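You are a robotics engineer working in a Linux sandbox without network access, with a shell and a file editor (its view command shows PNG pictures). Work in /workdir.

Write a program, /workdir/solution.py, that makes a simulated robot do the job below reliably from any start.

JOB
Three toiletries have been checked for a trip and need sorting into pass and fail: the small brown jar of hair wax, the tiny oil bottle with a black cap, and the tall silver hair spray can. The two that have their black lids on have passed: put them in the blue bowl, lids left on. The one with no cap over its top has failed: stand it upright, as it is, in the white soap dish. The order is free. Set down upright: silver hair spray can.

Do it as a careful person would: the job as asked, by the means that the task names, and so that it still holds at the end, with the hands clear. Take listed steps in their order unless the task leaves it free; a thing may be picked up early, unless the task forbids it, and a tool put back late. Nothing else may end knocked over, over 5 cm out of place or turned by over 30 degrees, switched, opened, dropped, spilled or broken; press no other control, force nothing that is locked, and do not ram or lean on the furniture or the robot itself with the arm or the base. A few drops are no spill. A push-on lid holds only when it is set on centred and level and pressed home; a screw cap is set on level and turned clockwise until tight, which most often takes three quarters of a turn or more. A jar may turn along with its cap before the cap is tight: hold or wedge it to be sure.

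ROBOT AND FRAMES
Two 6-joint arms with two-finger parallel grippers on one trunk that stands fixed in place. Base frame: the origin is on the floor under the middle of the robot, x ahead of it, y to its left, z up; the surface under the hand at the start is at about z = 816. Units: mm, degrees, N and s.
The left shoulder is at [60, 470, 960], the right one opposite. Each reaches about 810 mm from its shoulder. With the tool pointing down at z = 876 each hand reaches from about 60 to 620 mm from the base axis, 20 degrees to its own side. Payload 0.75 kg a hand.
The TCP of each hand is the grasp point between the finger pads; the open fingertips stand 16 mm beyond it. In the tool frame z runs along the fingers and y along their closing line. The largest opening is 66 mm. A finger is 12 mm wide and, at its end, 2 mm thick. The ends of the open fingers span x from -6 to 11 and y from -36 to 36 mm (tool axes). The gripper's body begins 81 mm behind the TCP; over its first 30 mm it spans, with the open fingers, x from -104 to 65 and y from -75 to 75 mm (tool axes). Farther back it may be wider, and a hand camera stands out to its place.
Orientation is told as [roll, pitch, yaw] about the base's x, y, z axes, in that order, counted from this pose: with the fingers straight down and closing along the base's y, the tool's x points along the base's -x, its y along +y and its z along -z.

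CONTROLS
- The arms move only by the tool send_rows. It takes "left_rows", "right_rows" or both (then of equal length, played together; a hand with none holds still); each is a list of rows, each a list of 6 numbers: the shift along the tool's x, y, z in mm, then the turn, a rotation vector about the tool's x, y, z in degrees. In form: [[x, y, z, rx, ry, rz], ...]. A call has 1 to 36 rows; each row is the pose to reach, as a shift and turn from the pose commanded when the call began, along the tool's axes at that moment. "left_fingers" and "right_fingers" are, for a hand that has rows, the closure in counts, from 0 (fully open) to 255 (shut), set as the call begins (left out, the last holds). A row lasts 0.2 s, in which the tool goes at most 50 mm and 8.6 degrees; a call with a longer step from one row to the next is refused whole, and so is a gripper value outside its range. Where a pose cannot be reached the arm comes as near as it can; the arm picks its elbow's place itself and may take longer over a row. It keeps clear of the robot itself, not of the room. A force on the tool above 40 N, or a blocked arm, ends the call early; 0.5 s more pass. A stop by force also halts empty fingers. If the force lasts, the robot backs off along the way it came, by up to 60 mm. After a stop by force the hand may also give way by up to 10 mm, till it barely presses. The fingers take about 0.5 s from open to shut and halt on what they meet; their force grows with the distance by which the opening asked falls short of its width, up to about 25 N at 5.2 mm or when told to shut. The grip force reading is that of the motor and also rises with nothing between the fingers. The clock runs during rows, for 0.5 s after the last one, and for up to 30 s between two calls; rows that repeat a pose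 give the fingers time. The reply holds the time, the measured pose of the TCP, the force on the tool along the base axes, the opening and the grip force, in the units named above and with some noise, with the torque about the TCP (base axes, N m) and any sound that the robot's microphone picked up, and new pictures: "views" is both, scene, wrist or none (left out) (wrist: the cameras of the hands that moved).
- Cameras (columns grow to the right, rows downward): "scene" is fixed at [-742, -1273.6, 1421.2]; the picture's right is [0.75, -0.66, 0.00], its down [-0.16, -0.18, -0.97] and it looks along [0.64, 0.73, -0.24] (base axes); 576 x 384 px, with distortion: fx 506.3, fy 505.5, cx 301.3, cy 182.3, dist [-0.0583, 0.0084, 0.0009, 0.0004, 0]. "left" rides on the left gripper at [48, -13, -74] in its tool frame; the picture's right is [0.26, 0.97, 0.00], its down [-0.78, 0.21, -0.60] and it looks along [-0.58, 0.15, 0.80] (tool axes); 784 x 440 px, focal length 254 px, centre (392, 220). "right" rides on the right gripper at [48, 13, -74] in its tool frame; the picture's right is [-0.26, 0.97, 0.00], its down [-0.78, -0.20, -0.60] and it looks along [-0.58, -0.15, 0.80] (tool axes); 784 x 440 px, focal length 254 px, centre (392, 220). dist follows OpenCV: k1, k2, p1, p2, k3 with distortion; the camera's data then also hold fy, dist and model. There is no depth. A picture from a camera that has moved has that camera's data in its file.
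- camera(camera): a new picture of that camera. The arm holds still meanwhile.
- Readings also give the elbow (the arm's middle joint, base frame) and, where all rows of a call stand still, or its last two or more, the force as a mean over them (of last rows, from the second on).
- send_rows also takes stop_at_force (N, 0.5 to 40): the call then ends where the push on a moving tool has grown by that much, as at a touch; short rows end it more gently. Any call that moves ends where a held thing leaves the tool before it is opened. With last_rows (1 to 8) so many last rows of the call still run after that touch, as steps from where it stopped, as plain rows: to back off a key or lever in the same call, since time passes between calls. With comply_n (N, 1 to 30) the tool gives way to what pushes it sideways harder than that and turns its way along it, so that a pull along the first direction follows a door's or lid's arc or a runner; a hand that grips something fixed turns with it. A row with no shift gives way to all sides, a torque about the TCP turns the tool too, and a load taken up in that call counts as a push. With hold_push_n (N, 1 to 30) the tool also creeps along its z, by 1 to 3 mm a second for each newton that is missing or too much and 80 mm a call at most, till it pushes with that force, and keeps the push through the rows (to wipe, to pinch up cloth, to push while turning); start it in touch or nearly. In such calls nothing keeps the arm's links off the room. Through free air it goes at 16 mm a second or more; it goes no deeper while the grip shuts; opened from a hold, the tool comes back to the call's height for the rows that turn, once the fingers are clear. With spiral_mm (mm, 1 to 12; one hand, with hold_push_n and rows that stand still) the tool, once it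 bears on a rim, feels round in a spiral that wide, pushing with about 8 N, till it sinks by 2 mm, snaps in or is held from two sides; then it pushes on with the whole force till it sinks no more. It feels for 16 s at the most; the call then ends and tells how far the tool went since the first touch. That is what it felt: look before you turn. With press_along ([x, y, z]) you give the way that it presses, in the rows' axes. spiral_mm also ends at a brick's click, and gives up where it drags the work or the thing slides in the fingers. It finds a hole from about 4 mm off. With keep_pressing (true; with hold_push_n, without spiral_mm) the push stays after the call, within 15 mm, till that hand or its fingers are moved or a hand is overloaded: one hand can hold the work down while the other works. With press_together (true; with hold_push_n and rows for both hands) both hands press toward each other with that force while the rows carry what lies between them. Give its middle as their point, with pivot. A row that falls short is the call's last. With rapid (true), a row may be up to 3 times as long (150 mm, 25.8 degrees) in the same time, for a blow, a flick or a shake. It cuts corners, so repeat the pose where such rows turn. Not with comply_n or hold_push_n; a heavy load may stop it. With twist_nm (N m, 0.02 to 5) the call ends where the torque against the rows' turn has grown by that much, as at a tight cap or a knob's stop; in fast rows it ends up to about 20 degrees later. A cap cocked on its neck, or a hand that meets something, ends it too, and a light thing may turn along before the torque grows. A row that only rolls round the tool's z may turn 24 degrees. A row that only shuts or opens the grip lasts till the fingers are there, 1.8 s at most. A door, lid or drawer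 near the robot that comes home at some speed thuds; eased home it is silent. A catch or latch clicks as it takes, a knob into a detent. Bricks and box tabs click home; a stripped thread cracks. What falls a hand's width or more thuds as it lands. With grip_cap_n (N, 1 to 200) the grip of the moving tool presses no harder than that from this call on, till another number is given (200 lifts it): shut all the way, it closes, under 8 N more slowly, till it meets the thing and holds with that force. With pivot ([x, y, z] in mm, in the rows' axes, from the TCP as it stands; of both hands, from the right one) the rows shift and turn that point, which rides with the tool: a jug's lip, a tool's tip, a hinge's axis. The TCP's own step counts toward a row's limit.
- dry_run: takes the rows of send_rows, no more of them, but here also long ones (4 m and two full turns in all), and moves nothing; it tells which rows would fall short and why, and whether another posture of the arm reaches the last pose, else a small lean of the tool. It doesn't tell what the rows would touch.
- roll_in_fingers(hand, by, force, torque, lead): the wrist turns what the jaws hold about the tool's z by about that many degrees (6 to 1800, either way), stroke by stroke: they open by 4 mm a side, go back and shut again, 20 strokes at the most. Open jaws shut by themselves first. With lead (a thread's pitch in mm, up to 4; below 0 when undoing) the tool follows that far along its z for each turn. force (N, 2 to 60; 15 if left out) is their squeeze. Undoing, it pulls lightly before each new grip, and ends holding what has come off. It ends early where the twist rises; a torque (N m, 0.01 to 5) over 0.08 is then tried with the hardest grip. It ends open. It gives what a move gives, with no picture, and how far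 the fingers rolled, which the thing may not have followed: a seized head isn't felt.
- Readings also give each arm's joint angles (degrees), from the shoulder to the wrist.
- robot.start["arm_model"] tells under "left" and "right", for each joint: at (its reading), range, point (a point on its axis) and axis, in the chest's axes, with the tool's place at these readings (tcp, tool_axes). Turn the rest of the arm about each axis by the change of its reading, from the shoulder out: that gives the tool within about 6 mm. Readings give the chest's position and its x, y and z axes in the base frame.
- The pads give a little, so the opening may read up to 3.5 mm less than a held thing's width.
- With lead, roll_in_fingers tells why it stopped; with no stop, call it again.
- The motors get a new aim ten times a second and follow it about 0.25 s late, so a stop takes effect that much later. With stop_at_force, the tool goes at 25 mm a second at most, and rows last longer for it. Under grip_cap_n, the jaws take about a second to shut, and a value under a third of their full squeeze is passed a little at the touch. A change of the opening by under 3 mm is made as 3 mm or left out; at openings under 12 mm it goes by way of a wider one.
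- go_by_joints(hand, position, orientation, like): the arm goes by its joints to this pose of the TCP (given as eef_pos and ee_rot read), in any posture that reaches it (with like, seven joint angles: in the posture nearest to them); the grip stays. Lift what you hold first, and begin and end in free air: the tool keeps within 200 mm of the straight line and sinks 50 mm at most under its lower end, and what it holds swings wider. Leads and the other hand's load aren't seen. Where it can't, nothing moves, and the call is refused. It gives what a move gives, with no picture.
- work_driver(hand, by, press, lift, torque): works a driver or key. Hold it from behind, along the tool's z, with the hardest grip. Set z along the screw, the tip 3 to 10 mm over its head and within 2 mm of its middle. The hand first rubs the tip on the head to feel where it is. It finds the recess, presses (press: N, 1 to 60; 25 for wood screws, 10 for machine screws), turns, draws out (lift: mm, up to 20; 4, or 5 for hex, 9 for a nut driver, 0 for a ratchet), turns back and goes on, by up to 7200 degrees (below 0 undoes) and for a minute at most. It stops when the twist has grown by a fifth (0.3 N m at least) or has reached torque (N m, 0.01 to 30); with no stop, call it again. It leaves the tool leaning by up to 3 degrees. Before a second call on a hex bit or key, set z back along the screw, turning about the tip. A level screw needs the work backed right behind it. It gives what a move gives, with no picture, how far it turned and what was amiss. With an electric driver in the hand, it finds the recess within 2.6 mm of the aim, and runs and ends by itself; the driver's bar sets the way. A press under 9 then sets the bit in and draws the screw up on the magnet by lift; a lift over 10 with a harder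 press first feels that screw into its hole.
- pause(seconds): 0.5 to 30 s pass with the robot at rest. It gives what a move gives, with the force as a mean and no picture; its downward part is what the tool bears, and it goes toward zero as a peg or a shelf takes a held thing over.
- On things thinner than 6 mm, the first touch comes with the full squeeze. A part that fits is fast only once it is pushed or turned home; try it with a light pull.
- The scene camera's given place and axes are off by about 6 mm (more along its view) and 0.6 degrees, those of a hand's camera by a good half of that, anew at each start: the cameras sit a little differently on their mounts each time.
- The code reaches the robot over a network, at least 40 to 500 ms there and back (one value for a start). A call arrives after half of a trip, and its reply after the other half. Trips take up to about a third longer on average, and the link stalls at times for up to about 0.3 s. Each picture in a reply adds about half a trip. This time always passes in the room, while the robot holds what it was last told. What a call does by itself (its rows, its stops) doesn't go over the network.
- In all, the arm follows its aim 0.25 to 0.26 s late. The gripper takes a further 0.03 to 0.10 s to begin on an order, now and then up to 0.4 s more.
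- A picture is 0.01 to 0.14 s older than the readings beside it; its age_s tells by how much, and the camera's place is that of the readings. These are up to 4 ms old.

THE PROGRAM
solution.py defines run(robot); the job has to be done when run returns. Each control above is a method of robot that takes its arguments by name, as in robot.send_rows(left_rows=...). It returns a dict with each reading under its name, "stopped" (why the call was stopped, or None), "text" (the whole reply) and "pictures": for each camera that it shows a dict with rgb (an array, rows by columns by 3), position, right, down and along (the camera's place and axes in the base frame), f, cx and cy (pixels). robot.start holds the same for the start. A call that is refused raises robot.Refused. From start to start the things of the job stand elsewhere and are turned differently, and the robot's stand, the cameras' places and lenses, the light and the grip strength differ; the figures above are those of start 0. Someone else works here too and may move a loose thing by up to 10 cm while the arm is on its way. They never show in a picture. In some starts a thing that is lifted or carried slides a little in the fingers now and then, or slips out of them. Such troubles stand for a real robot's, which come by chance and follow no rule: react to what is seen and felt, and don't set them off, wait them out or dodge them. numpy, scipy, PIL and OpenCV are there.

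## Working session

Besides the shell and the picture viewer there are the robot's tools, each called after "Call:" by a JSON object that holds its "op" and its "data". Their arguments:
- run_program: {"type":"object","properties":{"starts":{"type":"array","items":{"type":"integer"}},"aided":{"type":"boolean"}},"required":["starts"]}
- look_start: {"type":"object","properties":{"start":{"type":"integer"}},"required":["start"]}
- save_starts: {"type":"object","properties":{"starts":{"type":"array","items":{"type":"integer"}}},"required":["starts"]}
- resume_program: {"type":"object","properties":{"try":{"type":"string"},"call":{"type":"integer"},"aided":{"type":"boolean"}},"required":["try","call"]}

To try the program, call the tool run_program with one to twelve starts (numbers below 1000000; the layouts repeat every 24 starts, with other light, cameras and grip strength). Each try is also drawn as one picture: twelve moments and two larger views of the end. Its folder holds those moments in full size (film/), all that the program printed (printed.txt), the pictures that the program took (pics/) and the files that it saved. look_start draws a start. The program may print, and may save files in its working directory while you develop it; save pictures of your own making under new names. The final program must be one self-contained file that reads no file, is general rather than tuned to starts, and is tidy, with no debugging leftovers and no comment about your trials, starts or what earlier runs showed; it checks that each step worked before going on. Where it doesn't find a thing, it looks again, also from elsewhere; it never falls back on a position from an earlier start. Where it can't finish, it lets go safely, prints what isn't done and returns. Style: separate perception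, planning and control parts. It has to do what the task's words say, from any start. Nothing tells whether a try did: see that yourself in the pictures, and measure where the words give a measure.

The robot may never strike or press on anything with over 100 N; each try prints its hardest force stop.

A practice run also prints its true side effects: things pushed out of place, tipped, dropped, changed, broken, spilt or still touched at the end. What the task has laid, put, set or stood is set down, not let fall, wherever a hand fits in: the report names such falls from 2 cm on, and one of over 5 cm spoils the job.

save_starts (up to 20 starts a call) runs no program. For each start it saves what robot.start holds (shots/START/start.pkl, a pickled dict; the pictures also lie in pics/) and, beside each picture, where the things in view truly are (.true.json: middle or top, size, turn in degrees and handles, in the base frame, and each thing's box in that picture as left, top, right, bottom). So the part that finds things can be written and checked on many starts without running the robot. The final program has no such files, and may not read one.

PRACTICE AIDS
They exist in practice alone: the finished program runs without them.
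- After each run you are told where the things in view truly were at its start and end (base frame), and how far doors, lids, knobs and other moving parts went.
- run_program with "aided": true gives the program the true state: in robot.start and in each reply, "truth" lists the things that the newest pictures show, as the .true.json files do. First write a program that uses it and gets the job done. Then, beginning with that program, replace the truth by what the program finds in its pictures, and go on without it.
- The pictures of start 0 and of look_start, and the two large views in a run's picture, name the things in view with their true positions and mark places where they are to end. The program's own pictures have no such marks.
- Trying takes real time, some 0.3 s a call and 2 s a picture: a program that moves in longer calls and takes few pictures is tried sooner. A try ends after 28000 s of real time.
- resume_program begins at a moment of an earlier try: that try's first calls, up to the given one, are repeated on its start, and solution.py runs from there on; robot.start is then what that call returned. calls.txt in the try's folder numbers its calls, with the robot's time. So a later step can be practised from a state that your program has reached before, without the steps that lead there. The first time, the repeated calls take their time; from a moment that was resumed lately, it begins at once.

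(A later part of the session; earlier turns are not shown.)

```bash
cd /workdir && cat src/30_perception.py src/35_scene.py
```

```text
# ---------------------------------------------------------------- perception

DIRECTIONS = 16
FINGER_EDGE = np.array([[14.4, 44.5, -10.0], [8.6, 33.3, 17.3], [-1.4, 33.0, 16.6], [-10.5, 35.4, -10.0]])
FINGER_BACK = np.array([[-27.0, 39.8, -60.0], [-22.0, 38.0, -85.0], [5.0, 85.0, -85.0], [16.0, 86.0, -52.0],
                        [15.0, 72.0, -33.0], [17.5, 51.0, -24.0]])
PAD_MIDDLE = np.array([2.5, 0.0, 0.0])
FULL_OPENING = 66.0


def sample(image, pixels):
    """The image's values at these (column, row) places, interpolated."""
    flat = pixels.reshape(-1, pixels.shape[-2], 2).astype(np.float32)
    values = cv2.remap(image, flat, None, cv2.INTER_LINEAR, borderMode=cv2.BORDER_REPLICATE)
    return values.reshape(pixels.shape[:-1] + image.shape[2:])


def blurred(image, sigma):
    return cv2.GaussianBlur(image, (0, 0), sigma)


class View:
    """A hand camera's picture with the camera's pose, and the cues that are drawn from it."""

    def __init__(self, picture, pose, mount, opening):
        self.rgb = np.ascontiguousarray(picture["rgb"], np.uint8)
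        self.focal = picture["f"]
        self.centre = np.array([picture["cx"], picture["cy"]]) - 0.5
        self.pose = pose
        self.free = self._fingerless = self._free_of_fingers(mount, opening)
        smooth = blurred(self.rgb.astype(np.float32), 1.0)
        grey = smooth.mean(axis=2)
        bright = self.free & (grey >= np.median(grey[self.free]))
        self.white = np.median(smooth[bright], axis=0)
        self.tones = self._tones(self.rgb.astype(np.float32) / self.white)
        self.colours = self._colours(blurred(self.tones, 1.3))
        self._cues = {}

    @property
    def eye(self):
        return self.pose[:3, 3]

    def pixels(self, in_camera):
        return in_camera[..., :2] / np.maximum(in_camera[..., 2:], 5.0) * self.focal + self.centre

    def in_camera(self, points):
        return (points - self.eye) @ self.pose[:3, :3]

    def rays(self, pixels):
        return np.c_[(pixels - self.centre) / self.focal, np.ones(len(pixels))] @ self.pose[:3, :3].T

    def cells(self, in_camera):
        """The rows and columns of these points, and whether the picture shows these places."""
        pixels = self.pixels(in_camera)
        column = np.clip(pixels[..., 0] + 0.5, 0, self.free.shape[1] - 1).astype(np.intp)
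        row = np.clip(pixels[..., 1] + 0.5, 0, self.free.shape[0] - 1).astype(np.intp)
        return row, column, self.free[row, column] & (in_camera[..., 2] > 20)

    def shows(self, points):
        return self.cells(self.in_camera(points))[2]

    def without(self, solids):
        """The same view, less what these solids cover; each is given by points of its surface."""
        covered = np.zeros(self.free.shape, np.uint8)
        for seen in map(self.in_camera, solids):
            corners = np.round(self.pixels(seen[seen[:, 2] > 8])).astype(np.int32)
            if len(corners) > 2:
                cv2.fillConvexPoly(covered, cv2.convexHull(corners), 1)
        part = copy.copy(self)
        part.free = self.free & (cv2.dilate(covered, np.ones((9, 9), np.uint8)) == 0)
        return part

    def _free_of_fingers(self, mount, opening):
        covered = np.zeros(self.rgb.shape[:2], np.uint8)
        for side in (-1, 1):
            corners = (np.vstack([FINGER_EDGE, FINGER_BACK]) + [0, (opening - FULL_OPENING) / 2, 0]) * [1, side, 1]
            outline = self.pixels(carry(np.linalg.inv(mount), corners))
            cv2.fillPoly(covered, [np.round(outline).astype(np.int32)], 1)
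        covered[[0, -1]] = covered[:, [0, -1]] = 1
        return cv2.dilate(covered, np.ones((7, 7), np.uint8)) == 0

    @staticmethod
    def _tones(balanced):
        """Lightness, redness and blueness on a log scale; all are zero on the white counter."""
        red, green, blue = np.moveaxis(np.log((balanced + 0.15) / 1.15), 2, 0)
        return np.dstack([(red + green + blue) / 3, red - green, blue - (red + green) / 2]).astype(np.float32)

    @staticmethod
    def _colours(tones):
        light, red, blue = np.moveaxis(tones, 2, 0)
        plain = ramp(np.hypot(red, blue), 0.11, 0.06)
        return {"black": ramp(light, -0.35, -0.6) * ramp(np.hypot(red, blue), 0.2, 0.12),
                "warm": ramp(red - blue, 0.04, 0.12) * ramp(light, 0.05, -0.05),
                "blue": ramp(blue - red, 0.1, 0.2) * ramp(light, -0.9, -0.6),
                "grey": plain * ramp(light, -0.95, -0.7) * ramp(light, 0.05, -0.1),
                "pale": plain * ramp(light, -0.6, -0.35),
                "ground": np.maximum(plain * ramp(light, -0.55, -0.35), ramp(blue - red, 0.1, 0.2))}

    def cue(self, kind, slack):
        """For each direction, how surely a sharp edge (or bright ridge) lies within slack pixels."""
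        if (kind, 0) not in self._cues:
            strength, normal = self._edges() if kind == "edge" else self._ridges()
            strength = np.where(self._fingerless, 255 * strength ** 2 / (1 + strength ** 2), 0).astype(np.float32)
            agreements = (ramp(np.cos(2 * (normal - np.float32(np.pi * k / DIRECTIONS))), 0.72, 0.92)
                          for k in range(DIRECTIONS))
            self._cues[kind, 0] = [(strength * agreement).astype(np.uint8) for agreement in agreements]
        if (kind, slack) not in self._cues:
            window = cv2.getStructuringElement(cv2.MORPH_ELLIPSE, (2 * slack + 1, 2 * slack + 1))
            self._cues[kind, slack] = np.array([cv2.dilate(layer, window) for layer in self._cues[kind, 0]])
        return self._cues[kind, slack]

    def _edges(self):
        def slopes(sigma):
            smooth = blurred(self.tones, sigma)
            dx, dy = (cv2.Sobel(smooth, -1, a, 1 - a, scale=1 / 8) for a in (1, 0))
            xx, yy, xy = (dx * dx).sum(2), (dy * dy).sum(2), (dx * dy).sum(2)
            return np.sqrt(xx + yy), 0.5 * np.arctan2(2 * xy, xx - yy)
        (fine, normal), (broad, _) = slopes(1.1), slopes(3.0)
        return np.maximum(fine - broad, 0) / 0.011, normal

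    def _ridges(self):
        smooth = blurred(self.tones[..., 0], 1.7)
        xx, yy, xy = (-cv2.Sobel(smooth, -1, a, b) for a, b in ((2, 0), (0, 2), (1, 1)))
        normal = 0.5 * np.arctan2(2 * xy, xx - yy)
        pixels, across = np.indices(normal.shape)[::-1].transpose(1, 2, 0), np.dstack([np.cos(normal), np.sin(normal)])
        light = blurred(self.tones[..., 0], 1.0)
        beside = np.maximum(sample(light, pixels + 3.5 * across), sample(light, pixels - 3.5 * across))
        return np.maximum(light - beside, 0) / 0.018, normal

    def trace(self, kind, pixels, normals, reach):
        """From each pixel along its normal: the way to the likeliest edge or ridge, and its weight."""
        offsets = np.arange(-2 * reach - 5, 2 * reach + 5.01, 0.5)
        across = pixels[:, None] + offsets[:, None] * normals[:, None]
        along = normals[:, None, ::-1] * [1, -1]
        profile = np.mean([sample(self.tones, across + k * along) for k in (-2, -1, 0, 1, 2)], axis=0)
        if kind == "ridge":
            light = ndimage.gaussian_filter1d(profile[..., 0], 2.0, axis=1)
            crest = light - np.maximum(np.roll(light, 7, axis=1), np.roll(light, -7, axis=1))
            crest = ndimage.maximum_filter1d(crest, 3, axis=1)
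            strength = np.maximum(-ndimage.gaussian_filter1d(light, 2.0, axis=1, order=2), 0) * 4 / 0.006
            strength *= ramp(crest, 0.0, 0.015)
        else:
            slope = ndimage.gaussian_filter1d(np.exp(profile), 1.6, axis=1, order=1) * 2
            strength = np.maximum(slope[..., 0], 0) / 0.06 if kind == "dark" else np.linalg.norm(slope, axis=2) / 0.02
        left, middle, right = strength[:, :-2], strength[:, 1:-1], strength[:, 2:]
        peaks = np.where((middle >= left) & (middle > right), middle, 0)
        best = np.argmax(np.sqrt(peaks) * np.exp(-0.5 * (offsets[1:-1] / reach) ** 2), axis=1)[:, None]
        a, b, c, peak = (np.take_along_axis(v, best, 1)[:, 0] for v in (left, middle, right, peaks))
        way = offsets[1 + best[:, 0]] + np.clip(0.25 * (a - c) / np.minimum(a - 2 * b + c, -1e-6), -0.25, 0.25)
        return way, peak ** 2 / (1 + peak ** 2)


def fit_outline(view, outline, kind, pose, spread, pivot, reaches, start=None):
    """Moves a pose till its outline lies on the picture's edges; gives it with the share that does.

    The share counts for less where it all lies on one side.
    spread: how far the given pose may be off, as three shifts and three turns about the pivot.
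    """
    change, share = np.zeros(6), 0.0
    if start is not None:
        change[:3] = start[:3, 3] - pose[:3, 3]
    centre = carry(pose, pivot)

    def moved():
        return shifted(turn_about(centre, turn(change[3:])) @ pose, change[:3])

    for reach in reaches:
        now = moved()
        points, normals = outline(carry(np.linalg.inv(now), view.eye))
        points, normals = carry(now, points), normals @ now[:3, :3].T
        shown = view.shows(points) if kind != "dark" else np.ones(len(points), bool)
        if shown.sum() < 12:
            return now, 0.0
        points, normals = points[shown], normals[shown]
        seen, across = view.in_camera(points), normals @ view.pose[:3, :3]
        way, weight = view.trace(kind, view.pixels(seen), unit(across[:, :2]), reach)
        gain = normals * (view.focal / seen[:, 2] / np.linalg.norm(across[:, :2], axis=1))[:, None]
        slopes = np.c_[gain, np.radians(np.cross(points - centre - change[:3], gain))]
        step = np.zeros(6)
        for _ in range(4):
            trust = weight / (1 + ((way - slopes @ step) / (0.5 * reach)) ** 2) ** 2 * min(1, 60 / len(way))
            stiffness = np.diag(1 / np.square(spread))
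            step = np.linalg.solve((slopes.T * trust) @ slopes + stiffness, slopes.T @ (trust * way) - stiffness @ change)
        change += step
        hits = weight * (np.abs(way - slopes @ step) < 1.2)
        share = hits.mean() * ramp(np.linalg.norm(hits @ unit(across[:, :2])) / (hits.sum() + 1e-6), 1.0, 0.65)
    return moved(), share


def measure_mount(view, mount):
    """The camera's true pose in the tool frame, from the outline of the open fingertips; or None."""
    parts = np.linspace(0.1, 0.9, 12)[:, None]
    edges = [(FINGER_EDGE[i] * [1, side, 1], FINGER_EDGE[i + 1] * [1, side, 1], side) for side in (-1, 1) for i in range(3)]
    points = np.vstack([a + parts * (b - a) for a, b, _ in edges])
    tangents = np.repeat([side * (b - a) for a, b, side in edges], len(parts), axis=0)

    def outline(eye):
        return points, unit(np.cross(tangents, eye - points))

    tool = view.pose @ np.linalg.inv(mount)
    steps = np.arange(-12, 12.1, 1.0)
    shifts = np.stack(np.meshgrid(steps, steps, steps), -1).reshape(-1, 3)
    seen = view.in_camera(carry(tool, points)[::2] + shifts[:, None])
    normals = unit((outline(mount[:3, 3])[1][::2] @ mount[:3, :3])[:, :2])
    outside, inside = (sample(view.tones[..., 0].copy(), view.pixels(seen) + k * normals) for k in (2.5, -2.5))
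    start = shifted(tool, shifts[np.clip(outside - inside, -0.5, 0.5).sum(axis=1).argmax()])
    found, share = fit_outline(view, outline, "dark", tool, [4, 4, 4, 0.2, 0.2, 0.2], mount[:3, 3], (3, 2, 1.5, 1), start)
    return np.linalg.inv(found) @ view.pose if share > 0.7 else None


def straight_lines(view):
    """The picture's straight lines, each as the normal of its plane through the eye, and their weights."""
    found = cv2.createLineSegmentDetector().detect(cv2.cvtColor(view.rgb, cv2.COLOR_RGB2GRAY))[0]
    ends = np.zeros((0, 2, 2)) if found is None else found.reshape(-1, 2, 2)
    length = np.linalg.norm(ends[:, 0] - ends[:, 1], axis=1)
    column, row = ends.mean(axis=1).astype(int).T
    keep = (length > 20) & view.free[row.clip(0, view.free.shape[0] - 1), column.clip(0, view.free.shape[1] - 1)]
    return unit(np.cross(view.rays(ends[keep, 0]), view.rays(ends[keep, 1]))), length[keep] / 40


def vote_attitude(planes, weights, covariance, span):
    """The turn, of up to span degrees about each axis, that brings most lines onto the room's axes."""
    steps = np.linspace(-span, span, 2 * int(max(span / 0.8, 4)) + 1)
    turns = np.stack(np.meshgrid(steps, steps, steps), -1).reshape(-1, 3)
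    misses = np.degrees(np.abs(turn(turns).astype(np.float32) @ planes.T.astype(np.float32)).min(axis=1))
    cost = 0.25 * ((turns @ np.linalg.inv(covariance)) * turns).sum(axis=1)
    return turns[np.argmax(np.exp(-0.5 * (misses / 0.7) ** 2) @ np.sqrt(weights) - cost)]


def measure_attitude(view, covariance):
    """The turn that the room's lines call for in the view's attitude, and the information behind it."""
    planes, weights = straight_lines(view)
    best, prior = vote_attitude(planes, weights, covariance, 2.5), np.linalg.inv(covariance)
    for tolerance in (0.8, 0.6, 0.5, 0.4, 0.4):
        turned = planes @ turn(best).T
        axis = np.abs(turned).argmin(axis=1)
        miss, slopes = np.degrees(turned[np.arange(len(axis)), axis]), np.cross(turned, np.eye(3)[axis])
        trust = np.exp(-0.5 * (miss / tolerance) ** 2) * weights / 0.6 ** 2
        information = (slopes.T * trust) @ slopes
        best = best - np.linalg.solve(information + prior, slopes.T @ (trust * miss) + prior @ best)
    return best, information


def match(view, shape, rotation, places, slack):
    """For the shape at each of these places: how well edges and colours agree, and how much is in view."""
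    edges, colour, in_view = np.zeros(len(places)), np.ones(len(places)), np.zeros(len(places))
    cue = view.cue(shape.cue, slack)
    origins = view.in_camera(places).astype(np.float32)
    axes = (rotation.T @ view.pose[:3, :3]).astype(np.float32)
    for index, (points, normals, patches, names), azimuth in shape.groups((view.eye - places) @ rotation):
        if not len(points) or not len(patches):
            continue
        cos, sin = (f(azimuth)[:, None].astype(np.float32) for f in (np.cos, np.sin))
        frames = np.stack([cos * axes[0] + sin * axes[1], cos * axes[1] - sin * axes[0], np.ones_like(cos) * axes[2]], 1)
        row, column, shown = view.cells(points.astype(np.float32) @ frames + origins[index, None])
        across = normals.astype(np.float32) @ frames
        direction = np.rint(np.arctan2(across[..., 1], across[..., 0]) * (DIRECTIONS / np.pi)).astype(np.intp) % DIRECTIONS
        edges[index] = (cue[direction, row, column] * shown).sum(axis=1) / 255 / np.maximum(shown.sum(axis=1), 1)
        in_view[index] = shown.mean(axis=1)
        row, column, shown = view.cells(patches.astype(np.float32) @ frames + origins[index, None])
        for name in set(names):
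            own = np.array(names) == name
            votes = (view.colours[name][row[:, own], column[:, own]] * shown[:, own]).sum(axis=1)
            colour[index] *= ramp((votes + 0.3) / (shown[:, own].sum(axis=1) + 0.6), -0.2, 0.7)
    return edges, colour, in_view


@dataclass
class Sighting:
    pose: np.ndarray
    quality: float
    in_view: float

    @property
    def worth(self):
        return self.quality * ramp(self.in_view, 0.0, 0.7) ** 0.5


def slack_at(view, point, tolerance):
    return int(np.clip(round(tolerance * view.focal / np.linalg.norm(point - view.eye)), 1, 7))


def grounded(view, shape, middles):
    """For each place of the shape's middle, how surely the counter (or the bowl) shows around it."""
    around = [(shape.radius + 14) * level(heading) for heading in range(0, 360, 45)]
    row, column, shown = view.cells(view.in_camera(middles[:, None] * [1, 1, 0] + [0, 0, COUNTER_Z] + around))
    votes = (view.colours["ground"][row, column] * shown).sum(axis=1)
    return ramp((votes + 0.5) / (shown.sum(axis=1) + 1), 0.0, 0.45)


def refine(view, shape, pose, spread):
    """Fits the shape to the picture from a near guess."""
    distance = np.linalg.norm(shape.middle(pose) - view.eye)
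    step = max(2.0, distance / 130, shape.radius / 16)
    reach = float(np.clip(600 / distance, 2, 5))
    pose, share = fit_outline(view, lambda eye: shape.outline(eye, step), shape.cue, pose, spread,
                              shape.height / 2 * UP, (reach, 0.7 * reach, 1.5, 1.0))
    edges, colour, in_view = match(view, shape, pose[:3, :3], pose[None, :3, 3], slack_at(view, pose[:3, 3], 1.5))
    return Sighting(pose, np.sqrt(share * edges[0]) * colour[0], in_view[0])


def grid(centre, span, step):
    """Points this far apart within span (x, y, z) of the centre."""
    axes = [np.arange(-(reach // gap), reach // gap + 1) * gap for reach, gap in zip(span, step * np.array([1, 1, 2]))]
    return centre + np.stack(np.meshgrid(*axes), -1).reshape(-1, 3)


def search(view, shape, centre, span, rotations, step=4.0, keep=5, spread=(20, 20, 10, 0.3, 0.3, 5)):
    """Sightings of the shape with its middle within span (x, y, z) of the centre, the best first."""
    middles = grid(centre, span, step)
    middles = middles[np.any([view.shows(middles + part * shape.height * rotations[0][:, 2])
                              for part in (-0.5, 0, 0.5)] + [view.shows(middles + shape.radius * level(heading))
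                                                             for heading in range(0, 360, 90)], axis=0)]
    if not len(middles):
        return []
    slack = slack_at(view, middles[np.linalg.norm(middles - centre, axis=1).argmin()], 0.65 * step)
    scores = []
    for rotation in rotations:
        edges, colour, in_view = match(view, shape, rotation, middles - shape.height / 2 * rotation[:, 2], slack)
        scores.append(edges * colour * ramp(in_view, 0.1, 0.7) ** 0.5)
    best, scores = np.argmax(scores, axis=0), np.max(scores, axis=0) * grounded(view, shape, middles)
    sightings = []
    while len(sightings) < keep and scores.max() > 0.2:
        middle, rotation = middles[scores.argmax()], rotations[best[scores.argmax()]]
        sighting = refine(view, shape, pose_of(middle - shape.height / 2 * rotation[:, 2], rotation), spread)
        sighting.quality *= grounded(view, shape, shape.middle(sighting.pose)[None])[0]
        sightings.append(sighting)
        scores[np.linalg.norm(middles - middle, axis=1) < 3.5 * step] = 0
    return sorted(sightings, key=lambda sighting: -sighting.worth)


@dataclass
class Shot:
    """A hand camera's picture, with the tool's pose as read and the fingers' opening."""
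    picture: dict
    reading: np.ndarray
    opening: float


class Calibration:
    """How an arm's readings differ from the truth, as learnt from its pictures."""

    PRIOR = np.diag(np.square([1.2, 1.0, 1.0, 3.0, 1.8, 2.2]))
    DRIFT = np.diag(np.square([0.05, 0.1, 0.1, 0.25, 0.25, 0.25]))

    def __init__(self, linkage, shot):
        self.linkage = linkage
        self.offsets, self.covariance, self.shift = np.zeros(6), self.PRIOR, np.zeros(3)
        axes = np.column_stack([shot.picture[axis] for axis in ("right", "down", "along")])
        self.mount = np.linalg.inv(shot.reading) @ pose_of(shot.picture["position"], axes)

    def true(self, reading):
        return shifted(self.linkage.pose(self.linkage.angles(reading) + self.offsets), self.shift)

    def angles_for(self, tool):
        """The joint angles that are read when the tool truly has this pose."""
        return self.linkage.angles(shifted(tool, -self.shift)) - self.offsets

    def view(self, shot):
        return View(shot.picture, self.true(shot.reading) @ self.mount, self.mount, shot.opening)

    def begin(self, shots):
        """Finds the camera's mount from the open fingers, and the joints' offsets from the room's lines."""
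        mounts = [measure_mount(self.view(shot), self.mount) for shot in shots]
        places = [mount[:3, 3] for mount in mounts if mount is not None]
        if places:
            self.mount = pose_of(np.median(places, axis=0), self.mount[:3, :3])
        planes, weights = map(np.concatenate, zip(*(straight_lines(self.view(shot)) for shot in shots)))
        axes = self.linkage.axes(self.linkage.angles(shots[-1].reading))
        spread = axes @ self.covariance @ axes.T
        self.offsets = self.covariance @ axes.T @ np.linalg.solve(spread, vote_attitude(planes, weights, spread, 12))
        for shot in shots:
            self.learn(shot, self.view(shot))

    def learn(self, shot, view):
        """A Kalman step on the joints' offsets. Gives the camera's pose after it."""
        covariance = self.covariance + self.DRIFT
        axes = self.linkage.axes(self.linkage.angles(shot.reading) + self.offsets)
        spread = axes @ covariance @ axes.T
        change, information = measure_attitude(view, spread)
        self.offsets = self.offsets + covariance @ axes.T @ np.linalg.solve(spread, change)
        gain = covariance @ axes.T @ information @ np.linalg.inv(np.eye(3) + spread @ information)
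        self.covariance = covariance - gain @ axes @ covariance
        return self.true(shot.reading) @ self.mount


WORK_MIDDLE, WORK_SPAN = np.array([390.0, 40.0, COUNTER_Z]), (230, 460, 0)
COUNTER_SPOTS = grid(np.array([350.0, 40.0, COUNTER_Z]), (75, 375, 0), 25.0)
FAINT, SURE = 0.33, 0.55


def find_standing(view, shape):
    return search(view, shape, WORK_MIDDLE + shape.height / 2 * UP, WORK_SPAN, [turn(yaw * UP) for yaw in shape.yaws])


def find_fallen(view, shape):
    lying = [turn(heading * UP) @ turn([0, 90, 0]) for heading in range(0, 360, 6 if shape is CAN else 12)]
    return search(view, shape, WORK_MIDDLE + shape.radius * UP, WORK_SPAN, lying, step=5.0, spread=(20, 20, 6, 1, 1, 8))


def find_near(view, shape, pose, tipped=0.3):
    """Looks for the shape close to this pose; tipped is how far it may have tilted."""
    yaws = (0,) if shape in (BOWL, *GOALS) and tilt_of(pose) < 45 else (-6, 0, 6)
    rotations = [turn(yaw * UP) @ pose[:3, :3] for yaw in yaws]
    return search(view, shape, shape.middle(pose), (24, 24, 6), rotations, step=3.0, keep=2,
                  spread=(15, 15, 4, tipped, tipped, 5))


def find_held(view, shape, in_hand, mount):
    """A held thing's pose in the tool frame: it may have slid between the pads, or swung about their closing line."""
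    view = copy.copy(view)
    view.pose = mount

    def fitted(pose):
        pose, share = fit_outline(view, lambda eye: shape.outline(eye, 2.0), "edge", pose, (2, 0.5, 2, 0.5, 2, 0.1),
                                  carry(np.linalg.inv(pose), PAD_MIDDLE), (5, 3.5, 2, 1.5))
        return Sighting(pose, share, 1.0)

    slides = np.array([[across, 0, along] for across in range(-6, 7, 2) for along in range(-30, 9, 2)], float)
    best, score = in_hand, 0.0
    for swing in range(-18, 19, 3):
        pose = turn_about(PAD_MIDDLE, turn([0, swing, 0])) @ in_hand
        moves = slides @ np.c_[np.cross([0, 1, 0], pose[:3, 2]), [0, 1, 0], pose[:3, 2]].T
        edges, _, in_view = match(view, shape, pose[:3, :3], pose[:3, 3] + moves, 4)
        scores = edges * np.sqrt(in_view)
        if scores.max() > score:
            best, score = shifted(pose, moves[scores.argmax()]), scores.max()
    stayed, moved = fitted(in_hand), fitted(best)
    if moved.quality > max(1.25 * stayed.quality, 0.4):
        return moved.pose
    return stayed.pose if stayed.quality > 0.4 else in_hand


class Scene:
    """Where the things are thought to be, and how far that is trusted."""

    def __init__(self):
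        self.poses = {}
        self.trust = dict.fromkeys(SHAPES, 0.0)
        self.bare = np.zeros(len(COUNTER_SPOTS), bool)

    def note(self, shape, pose, trust):
        self.poses[shape], self.trust[shape] = pose, trust

    def forget(self, shape):
        self.poses.pop(shape, None)
        self.trust[shape] = 0.0

    def sure(self, shape):
        return self.trust[shape] >= SURE

    def in_goal(self, shape):
        goal = GOALS.get(shape)
        return goal in self.poses and shape in self.poses and goal.holds(self.poses[goal], shape, self.poses[shape])

    def offset_of(self, views):
        """The shift that brings what an arm's views show onto the counter, and onto what is known already."""
        heights, misses = [], []
        for view in views:
            for shape in SHAPES:
                for sighting in find_standing(view, shape)[:1]:
                    if sighting.worth >= SURE:
                        heights.append(COUNTER_Z - sighting.pose[2, 3])
                        if self.sure(shape) and apart(self.poses[shape], sighting.pose) < 70:
                            misses.append((self.poses[shape] - sighting.pose)[:2, 3])
        return np.r_[np.median(misses or [[0, 0]], axis=0), np.median(heights or [0])]

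    def update(self, view, shapes, wanted=(), fallen=False):
        """Takes in a view; gives those of the shapes that it shows."""
        seen = [shape for shape in shapes if self._follow(self._unhidden(view, shape), shape, shape in wanted, fallen)]
        self._map_counter(view)
        return seen

    def _rested(self, shape):
        goal = GOALS.get(shape)
        support = (goal, self.poses[goal][:3, 3]) if self.in_goal(shape) else ()
        return shape.rested(self.poses[shape], *support)

    def _map_counter(self, view):
        """Notes of the counter's spots in view whether anything unknown lies there."""
        view = view.without([carry(pose, shape.surface) for shape, pose in self.poses.items() if shape in GOALS])
        around = np.array([out * level(heading) for out in range(4, 50, 5) for heading in range(0, 360, 15)])
        row, column, shown = view.cells(view.in_camera(COUNTER_SPOTS[:, None] + around))
        light = blurred(view.tones[..., 0], 2.0)
        slope = np.hypot(*np.gradient(light))[row, column]
        judged = shown.all(axis=1) & (np.linalg.norm(COUNTER_SPOTS - view.eye, axis=1) < 480)
        self.bare[judged] = ((slope > 0.014).mean(axis=1) < 0.02)[judged]

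    def _unhidden(self, view, shape):
        def far(other):
            return np.linalg.norm(other.middle(self.poses[other]) - view.eye)

        limit = far(shape) if shape in GOALS and shape in self.poses else np.inf
        return view.without([carry(self.poses[other], other.surface) for other in GOALS
                             if other is not shape and self.sure(other) and far(other) < limit])

    def _follow(self, view, shape, wanted, fallen):
        """Looks for the shape where it was last and, if it is missed there or wanted, all over the view."""
        if shape in self.poses:
            pose = self._rested(shape)
            in_view = match(view, shape, pose[:3, :3], pose[None, :3, 3], 1)[2][0]
            clarity = ramp(in_view, 0.4, 0.9) * ramp(np.linalg.norm(shape.middle(pose) - view.eye), 520, 380)
            if wanted or clarity > 0:
                for sighting in find_near(view, shape, pose, 6 if wanted and self.in_goal(shape) else 0.3)[:1]:
                    if sighting.quality > (0.4 if self.sure(shape) else SURE) and sighting.worth > 0.25:
                        self.note(shape, sighting.pose, max(sighting.worth, self.trust[shape]))
                        return True
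                self.trust[shape] *= 1 - 0.5 * clarity
            if self.sure(shape) and not wanted and shape is not CAN:
                return False
        found = find_standing(view, shape) + (find_fallen(view, shape) if fallen and wanted and shape in GOALS else [])
        found = [sighting for sighting in found if not self._taken(shape, sighting.pose)]
        best = max(found, key=lambda sighting: sighting.worth, default=None)
        if best is None or best.worth < max(FAINT, min(self.trust[shape], SURE + 0.05)):
            return False
        self.note(shape, best.pose, best.worth)
        return self.sure(shape)

    def _taken(self, shape, pose):
        """Whether another thing is surely where this one seems to be."""
        middle = shape.middle(pose)[None]
        return any(other.distance(carry(np.linalg.inv(self.poses[other]), middle))[0] < min(shape.radius, 25) - 8
                   for other in GOALS if other is not shape and GOALS[other] is not shape and self.sure(other))

    def gaps(self, points, but):
        """For each thing but these, its least distance from the points."""
        return {shape: shape.distance(carry(np.linalg.inv(pose), points)).min()
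                for shape, pose in self.poses.items() if shape not in but}

    def clear(self, points, margin, but):
        return all(gap > margin for gap in self.gaps(points, but).values())
```

```bash
cd /workdir && cat src/40_planning.py src/50_control.py
```

```text
# ---------------------------------------------------------------- planning

SAFE_Z = COUNTER_Z + CAN.height + 48
CLUTTER_Z = COUNTER_Z + 35
FINGER_SECTIONS = ((16, -2, 9, 3), (3, -6, 12, 7), (-10, -11, 15, 12), (-24, -16, 17, 19),
                   (-36, -20, 17, 35), (-50, -25, 17, 42), (-66, -25, 17, 42))
HAND_BODY = np.array([[x, y, z] for x in np.linspace(-104, 65, 8) for y in np.linspace(-75, 75, 7) for z in (-81, -140, -200)]
                     + [[x, y, z] for x, z in ((64, -61), (82, -82)) for y in (-35, 0, 35)])


def hand_points(opening):
    """Points all over the gripper, in the tool frame."""
    fingers = [[x, side * (opening / 2 + y), z] for z, low, high, thick in FINGER_SECTIONS
               for x in (low, high) for y in (0, thick / 2, thick) for side in (-1, 1)]
    return np.vstack([fingers, HAND_BODY])


def park_pose(side):
    return pose_of([295, 420 * side, 1135], tool_rotation(0, 0))


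def survey_poses(side):
    return [pose_of([x, 55 + 215 * side, z], tool_rotation(0, lean)) for x, z, lean in ((320, 1165, 17), (270, 1180, -3))]


def search_spots(near):
    spots = grid(WORK_MIDDLE, (130, 400, 0), 130.0)
    return sorted(spots[::1], key=lambda spot: np.linalg.norm(spot - near))


def hover_over(tool):
    """The pose on the line of approach from which the hand clears the tallest thing."""
    hover = backed(tool, np.clip((SAFE_Z - tool[2, 3]) / max(-tool[2, 2], 0.1), 120, 300))
    return shifted(hover, max(0, SAFE_Z - hover[2, 3]) * UP)


@dataclass
class Grasp:
    """A way to take a thing: the tool's heading and lean."""
    heading: float
    lean: float

    def tool(self, shape, pose):
        if tilt_of(pose) > 45:
            axis = heading_of(pose[:3, 2])
            heading = axis + 180 * round((self.heading - axis) / 180)
        else:
            heading = self.heading
        point = carry(pose, shape.grip * UP)
        point[2] = max(point[2], COUNTER_Z + 23)
        rotation = tool_rotation(heading, self.lean)
        return pose_of(point - rotation @ PAD_MIDDLE, rotation)


@dataclass
class Berth:
    """A way to set a thing down: on what (None is the counter), where from the middle of that, and the tool's heading.

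    tip: by how much the thing is tipped ahead, so that the tool leans less.
    """
    support: Shape
    offset: np.ndarray
    heading: float
    tip: float = 0.0

    def pose(self, scene, shape, in_hand, lies):
        """The thing's pose at rest. lies: its rotation now if it is to be laid down as it is, else None."""
        attitude = righted(tool_rotation(0, 45) @ in_hand[:3, :3]) if lies is None else lies
        facing = heading_of((attitude @ in_hand[:3, :3].T)[:, 1]) - 90
        rotation = turn(self.heading * UP) @ turn([0, self.tip, 0]) @ turn(-facing * UP) @ attitude
        base = scene.poses[self.support][:3, 3] if self.support else COUNTER_Z * UP
        return shape.rested(pose_of(base + self.offset - shape.height / 2 * rotation[:, 2], rotation), self.support, base)


class Planner:
    """Chooses poses and ways for an arm that keep within its reach and clear of the things."""

    def __init__(self, scene):
        self.scene = scene

    def _strain(self, arm, tools, points, but):
        """How near these poses bring the joints to their limits and the points to things; inf if too near."""
        leeway = min(arm.leeway(tool) for tool in tools)
        if leeway < 2:
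            return np.inf
        swept = np.vstack([carry(tool, points) for tool in tools])
        gaps = self.scene.gaps(swept, but)
        if min(gaps.values(), default=np.inf) < 3 or swept[:, 2].min() < COUNTER_Z:
            return np.inf
        return 3 * max(0, 12 - leeway) + sum(4 * max(0, (30 if shape is CAN else 14) - gap) for shape, gap in gaps.items())

    def grasps(self, arm, shape):
        """The ways in which the arm can take the thing, the easiest first, each with its cost."""
        pose, points = self.scene.poses[shape], hand_points(FULL_OPENING)
        ahead = arm.heading_to(shape.middle(pose))
        if tilt_of(pose) > 45:
            options = [Grasp(heading_of(pose[:3, 2]) + back, lean) for back in (0, 180) for lean in range(-42, 43, 7)]
        else:
            options = [Grasp(ahead + aside, lean) for aside in range(-90, 91, 15) for lean in range(0, 55, 6)]
        rated = []
        for grasp in options:
            tool = grasp.tool(shape, pose)
            tools = [backed(tool, by) for by in (0, 25, 50, 80, 120)] + [hover_over(tool)]
            aside = abs((grasp.heading - ahead + 180) % 360 - 180)
            rated.append((self._strain(arm, tools, points, [shape]) + 0.4 * aside + abs(grasp.lean - 12), grasp))
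        return sorted((pair for pair in rated if pair[0] < np.inf), key=lambda pair: pair[0])

    def _offsets(self, arm, shape, support, toward):
        """Places for the thing on the support, each with its cost. The first in the bowl leaves room for the next."""
        if support is None:
            return [(0.3 * np.linalg.norm((spot - toward)[:2]), spot * [1, 1, 0]) for spot in COUNTER_SPOTS[self.scene.bare]
                    if self.scene.clear(spot[None], 75, [shape])]
        if support is DISH:
            return [(0, np.zeros(3))]
        ahead = arm.heading_to(self.scene.poses[BOWL][:3, 3])
        if not any(self.scene.in_goal(other) for other in (JAR, BOTTLE) if other is not shape):
            return [(3 * abs(out - 45 + shape.radius), out * level(ahead)) for out in range(1, 34, 4)]
        return [(3 * out + 0.1 * abs(aside), out * level(ahead + 180 + aside))
                for out in range(10, 55, 3) for aside in range(-180, 180, 20)]

    def berth(self, arm, shape, in_hand, lies, support, toward=None):
        """The cost of the easiest way to set the held thing on the support, and that way (None if there is none)."""
        base = self.scene.poses[support][:3, 3] if support else np.zeros(3)
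        options = [(cost + 0.4 * abs(aside) + 3 * tip, Berth(support, offset, arm.heading_to(base + offset) + aside, tip))
                   for cost, offset in self._offsets(arm, shape, support, toward)
                   for aside in range(-90, 91, 15) for tip in ((0, 7, 14) if support is BOWL else (0,))]
        points, best = hand_points(release_opening(shape)), (np.inf, None)
        for cost, berth in sorted(options, key=lambda pair: pair[0])[:1500]:
            if cost >= best[0]:
                break
            pose = berth.pose(self.scene, shape, in_hand, lies)
            if self.scene.clear(carry(pose, shape.surface), 2, [shape, support]):
                tool = pose @ np.linalg.inv(in_hand)
                tools = [tool, shifted(tool, 40 * UP), shifted(tool, 80 * UP), backed(tool, 40), backed(tool, 90)]
                best = min(best, (cost + self._strain(arm, tools, points, [shape]), berth), key=lambda pair: pair[0])
        return best

    def transfer(self, arm, shape, support, toward=None):
        """The cost of the easiest way for the arm to bring the thing to the support, and its grasp (or None)."""
        pose, best = self.scene.poses[shape], (np.inf, None)
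        tried = set()
        for cost, grasp in self.grasps(arm, shape):
            key = grasp.lean, tilt_of(pose) > 45 and grasp.heading
            if cost < best[0] and key not in tried:
                tried.add(key)
                in_hand = np.linalg.inv(grasp.tool(shape, pose)) @ pose
                cost += self.berth(arm, shape, in_hand, kept_lying(shape, pose), support, toward)[0]
                best = min(best, (cost, grasp), key=lambda pair: pair[0])
        return best

    def vantage(self, arm, point, height):
        """A pose with the tool at this height from which the camera has the point in clear view."""
        for lean in range(4, 61, 4):
            rotation = tool_rotation(arm.heading_to(point), lean)
            sight, camera = rotation @ turn([0, -11, 0])[:, 2], rotation @ arm.calibration.mount[:3, 3]
            tool = pose_of(point + sight * (height + camera[2] - point[2]) / sight[2] - camera, rotation)
            if arm.leeway(tool) > 8:
                return tool
        return None

    @staticmethod
    def lifted(arm, tool, height):
        """The pose raised to this height, and drawn in toward the shoulder as far as the arm needs."""
        tool = shifted(tool, max(0, height - tool[2, 3]) * UP)
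        inward = -level(arm.heading_to(tool[:3, 3]))
        options = [shifted(tool, by * inward) for by in range(0, 200, 10)]
        return next((option for option in options if arm.leeway(option) > 4), tool)

    def route(self, arm, goal):
        """Up, across and down to the goal: an empty hand over all things, a load as low as clears them."""
        start = arm.pose
        height = max(start[2, 3], goal[2, 3]) if arm.load is None else min(start[2, 3], goal[2, 3])
        if arm.load is None:
            height = max(height, SAFE_Z)
        else:
            points = np.vstack([hand_points(arm.opening), carry(arm.in_hand, arm.load.surface)])
            for height in np.arange(height, SAFE_Z + 150, 10):
                ends = self.lifted(arm, start, height), self.lifted(arm, goal, height)
                swept = np.vstack([carry(blend(*ends, part), points) for part in np.linspace(0, 1, 16)])
                if swept[:, 2].min() > CLUTTER_Z + 20 and self.scene.clear(swept, 22, [arm.load]):
                    break
        return [self.lifted(arm, start, height), self.lifted(arm, goal, height), goal]


def kept_lying(shape, pose):
    """The rotation of a thing that lies on its side and may stay so; else None."""
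    return pose[:3, :3] if shape is not CAN and tilt_of(pose) > 45 else None


def release_opening(shape):
    return min(shape.width + 18, FULL_OPENING)


# ---------------------------------------------------------------- control

class Setback(Exception):
    """A step did not work out."""


class Arm:
    """Moves an arm to true poses. Its joints are soft and stick, so the pose that is sent leads the one wanted."""

    SAG = np.array([[0, 0.16, -0.21, 0, 0, 0], [0, 0.18, 0.10, 0, 0, 0]])
    FRICTION = np.array([[0.1, 0.75, 0.4, 0.1, 0.2, 0.1], [0, 0.14, 0.08, 0, 0, 0]])
    FAST, CARRY, SLOW = 26.0, 16.0, 7.0

    def __init__(self, robot, hand):
        start = robot.start
        self.robot, self.hand, self.side = robot, hand, 1 if hand == "left" else -1
        self.linkage = Linkage(start["arm_model"][hand], pose_of(start["chest position"]))
        self.load = self.in_hand = None
        self._read(start)
        self.sent, self.bias, self.dragged = self.reading, np.zeros(6), np.zeros(6)
        self.calibration = Calibration(self.linkage, Shot(start["pictures"][hand], self.reading, self.opening))

    @property
    def pose(self):
        return self.calibration.true(self.reading)

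    def leeway(self, tool):
        angles = self.calibration.angles_for(tool)
        return min(self.linkage.leeway(angles), self.linkage.leeway(angles + self.calibration.offsets))

    def heading_to(self, point):
        return heading_of(point - self.linkage.shoulder)

    def _read(self, reply):
        rotation = Rotation.from_euler("xyz", reply[f"{self.hand}_ee_rot"], degrees=True).as_matrix()
        self.reading = pose_of(reply[f"{self.hand}_eef_pos"], rotation @ FINGERS_DOWN)
        self.opening, self.upthrust = reply[f"{self.hand}_gripper_width"], reply[f"{self.hand}_force"][2]

    def _send(self, poses, **options):
        steps = np.linalg.inv(self.sent) @ np.array(poses)
        rows = np.c_[steps[:, :3, 3], rotvec_of(steps[:, :3, :3])].round(3).tolist()
        reply = self.robot.send_rows(**{f"{self.hand}_rows": rows}, **options)
        self._read(reply)
        self.sent = self.reading if reply["stopped"] else poses[-1]
        if self.load and self.opening < 0.5 * self.load.width:
            raise Setback(f"the {self.load.name} slipped out of the fingers")
        if reply["stopped"]:
            raise Setback(f"the {self.hand} arm stopped: {reply['stopped']}")
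        return reply

    def _dead_band(self, angles):
        """By how much the sent angles lead the read ones at rest: the middle and the half width of the range."""
        stretch = np.linalg.norm((self.linkage.pose(angles)[:3, 3] - self.linkage.shoulder)[:2]) / 100 - 4
        return [1, stretch] @ self.SAG + self.bias, [1, stretch] @ self.FRICTION

    def _leg(self, start, goal, pace):
        """Poses from start to goal, eased at both ends; the tool turns as its joints would have it."""
        first, last = self.calibration.angles_for(start), self.calibration.angles_for(goal)

        def attitude(part):
            return self.linkage.pose(first + part * (last - first) + self.calibration.offsets)[:3, :3]

        turning = sum(np.linalg.norm(rotvec_of(attitude(k / 8).T @ attitude((k + 1) / 8))) for k in range(8))
        way = goal[:3, 3] - start[:3, 3]
        count = int(np.ceil(max(np.linalg.norm(way) / pace, turning / 4, 0.1))) + 1
        parts = 0.5 - 0.5 * np.cos(np.pi * np.arange(1, count + 1) / count)
        return [pose_of(start[:3, 3] + part * way, attitude(part)) for part in parts]

    def move(self, *waypoints, pace=None):
        pace = pace or (self.CARRY if self.load else self.FAST)
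        corners = [self.pose]
        for waypoint in waypoints:
            if not np.allclose(waypoint, corners[-1], atol=1e-3):
                corners.append(waypoint)
        angles = self.linkage.angles(self.reading)
        middle, half = self._dead_band(angles)
        lead = self.linkage.angles(self.sent) - angles - middle
        side = np.where(self.dragged, self.dragged, np.clip(lead / half, -1, 1))
        self.bias = self.bias + lead - side * half
        poses, last_corner = [], angles
        for start, goal in zip(corners, corners[1:]):
            last_corner = angles
            for tool in self._leg(start, goal, pace):
                before, angles = angles, self.calibration.angles_for(tool)
                side = np.clip(side + (angles - before) / 0.1, -1, 1)
                middle, half = self._dead_band(angles)
                poses.append(self.linkage.pose(angles + middle + side * half))
        self.dragged = np.zeros(6)
        for first in range(0, len(poses), 36):
            self._send(poses[first:first + 36])
        self.dragged = np.where((self.linkage.angles(self.reading) - last_corner) * side > 0.1, np.sign(side), 0)

    def miss(self, goal):
        """From the tool to the goal, along the tool's axes."""
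        return carry(np.linalg.inv(self.pose), goal[:3, 3])

    def settle(self, goal, tolerance):
        """Corrects the pose till it is within tolerance (along the tool's x, y, z) of the goal; tells whether it is."""
        for _ in range(4):
            if np.all(np.abs(self.miss(goal)) < tolerance):
                return True
            self.move(goal, pace=self.SLOW)
        return np.all(np.abs(self.miss(goal)) < tolerance)

    def touch_down(self, goal):
        """Lowers the load, which is expected to bear at this pose, till the arm stalls and feels it bear."""
        free = []
        while self.pose[2, 3] > goal[2, 3] - 35 and len(free) < 40:
            height = self.pose[2, 3]
            step = 4.0 if height > goal[2, 3] + 9 else 2.0
            self.move(shifted(goal, (height - step - goal[2, 3]) * UP), pace=self.SLOW)
            sunk = height - self.pose[2, 3]
            firmly = 3.0 if self.load is CAN or height > goal[2, 3] + 4 else 1.0
            if free and sunk < 0.5 * step and self.upthrust > np.percentile(free, 60) + firmly:
                return
            free.append(self.upthrust)
        raise Setback(f"the {self.load.name} did not come to rest")

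    def grip(self, opening):
        self._send([self.sent] * 3, **{f"{self.hand}_fingers": round(255 * (1 - opening / FULL_OPENING))})

    def shoot(self):
        reply = self._send([self.sent], views="wrist")
        return Shot(reply["pictures"][self.hand], self.reading, self.opening)
```

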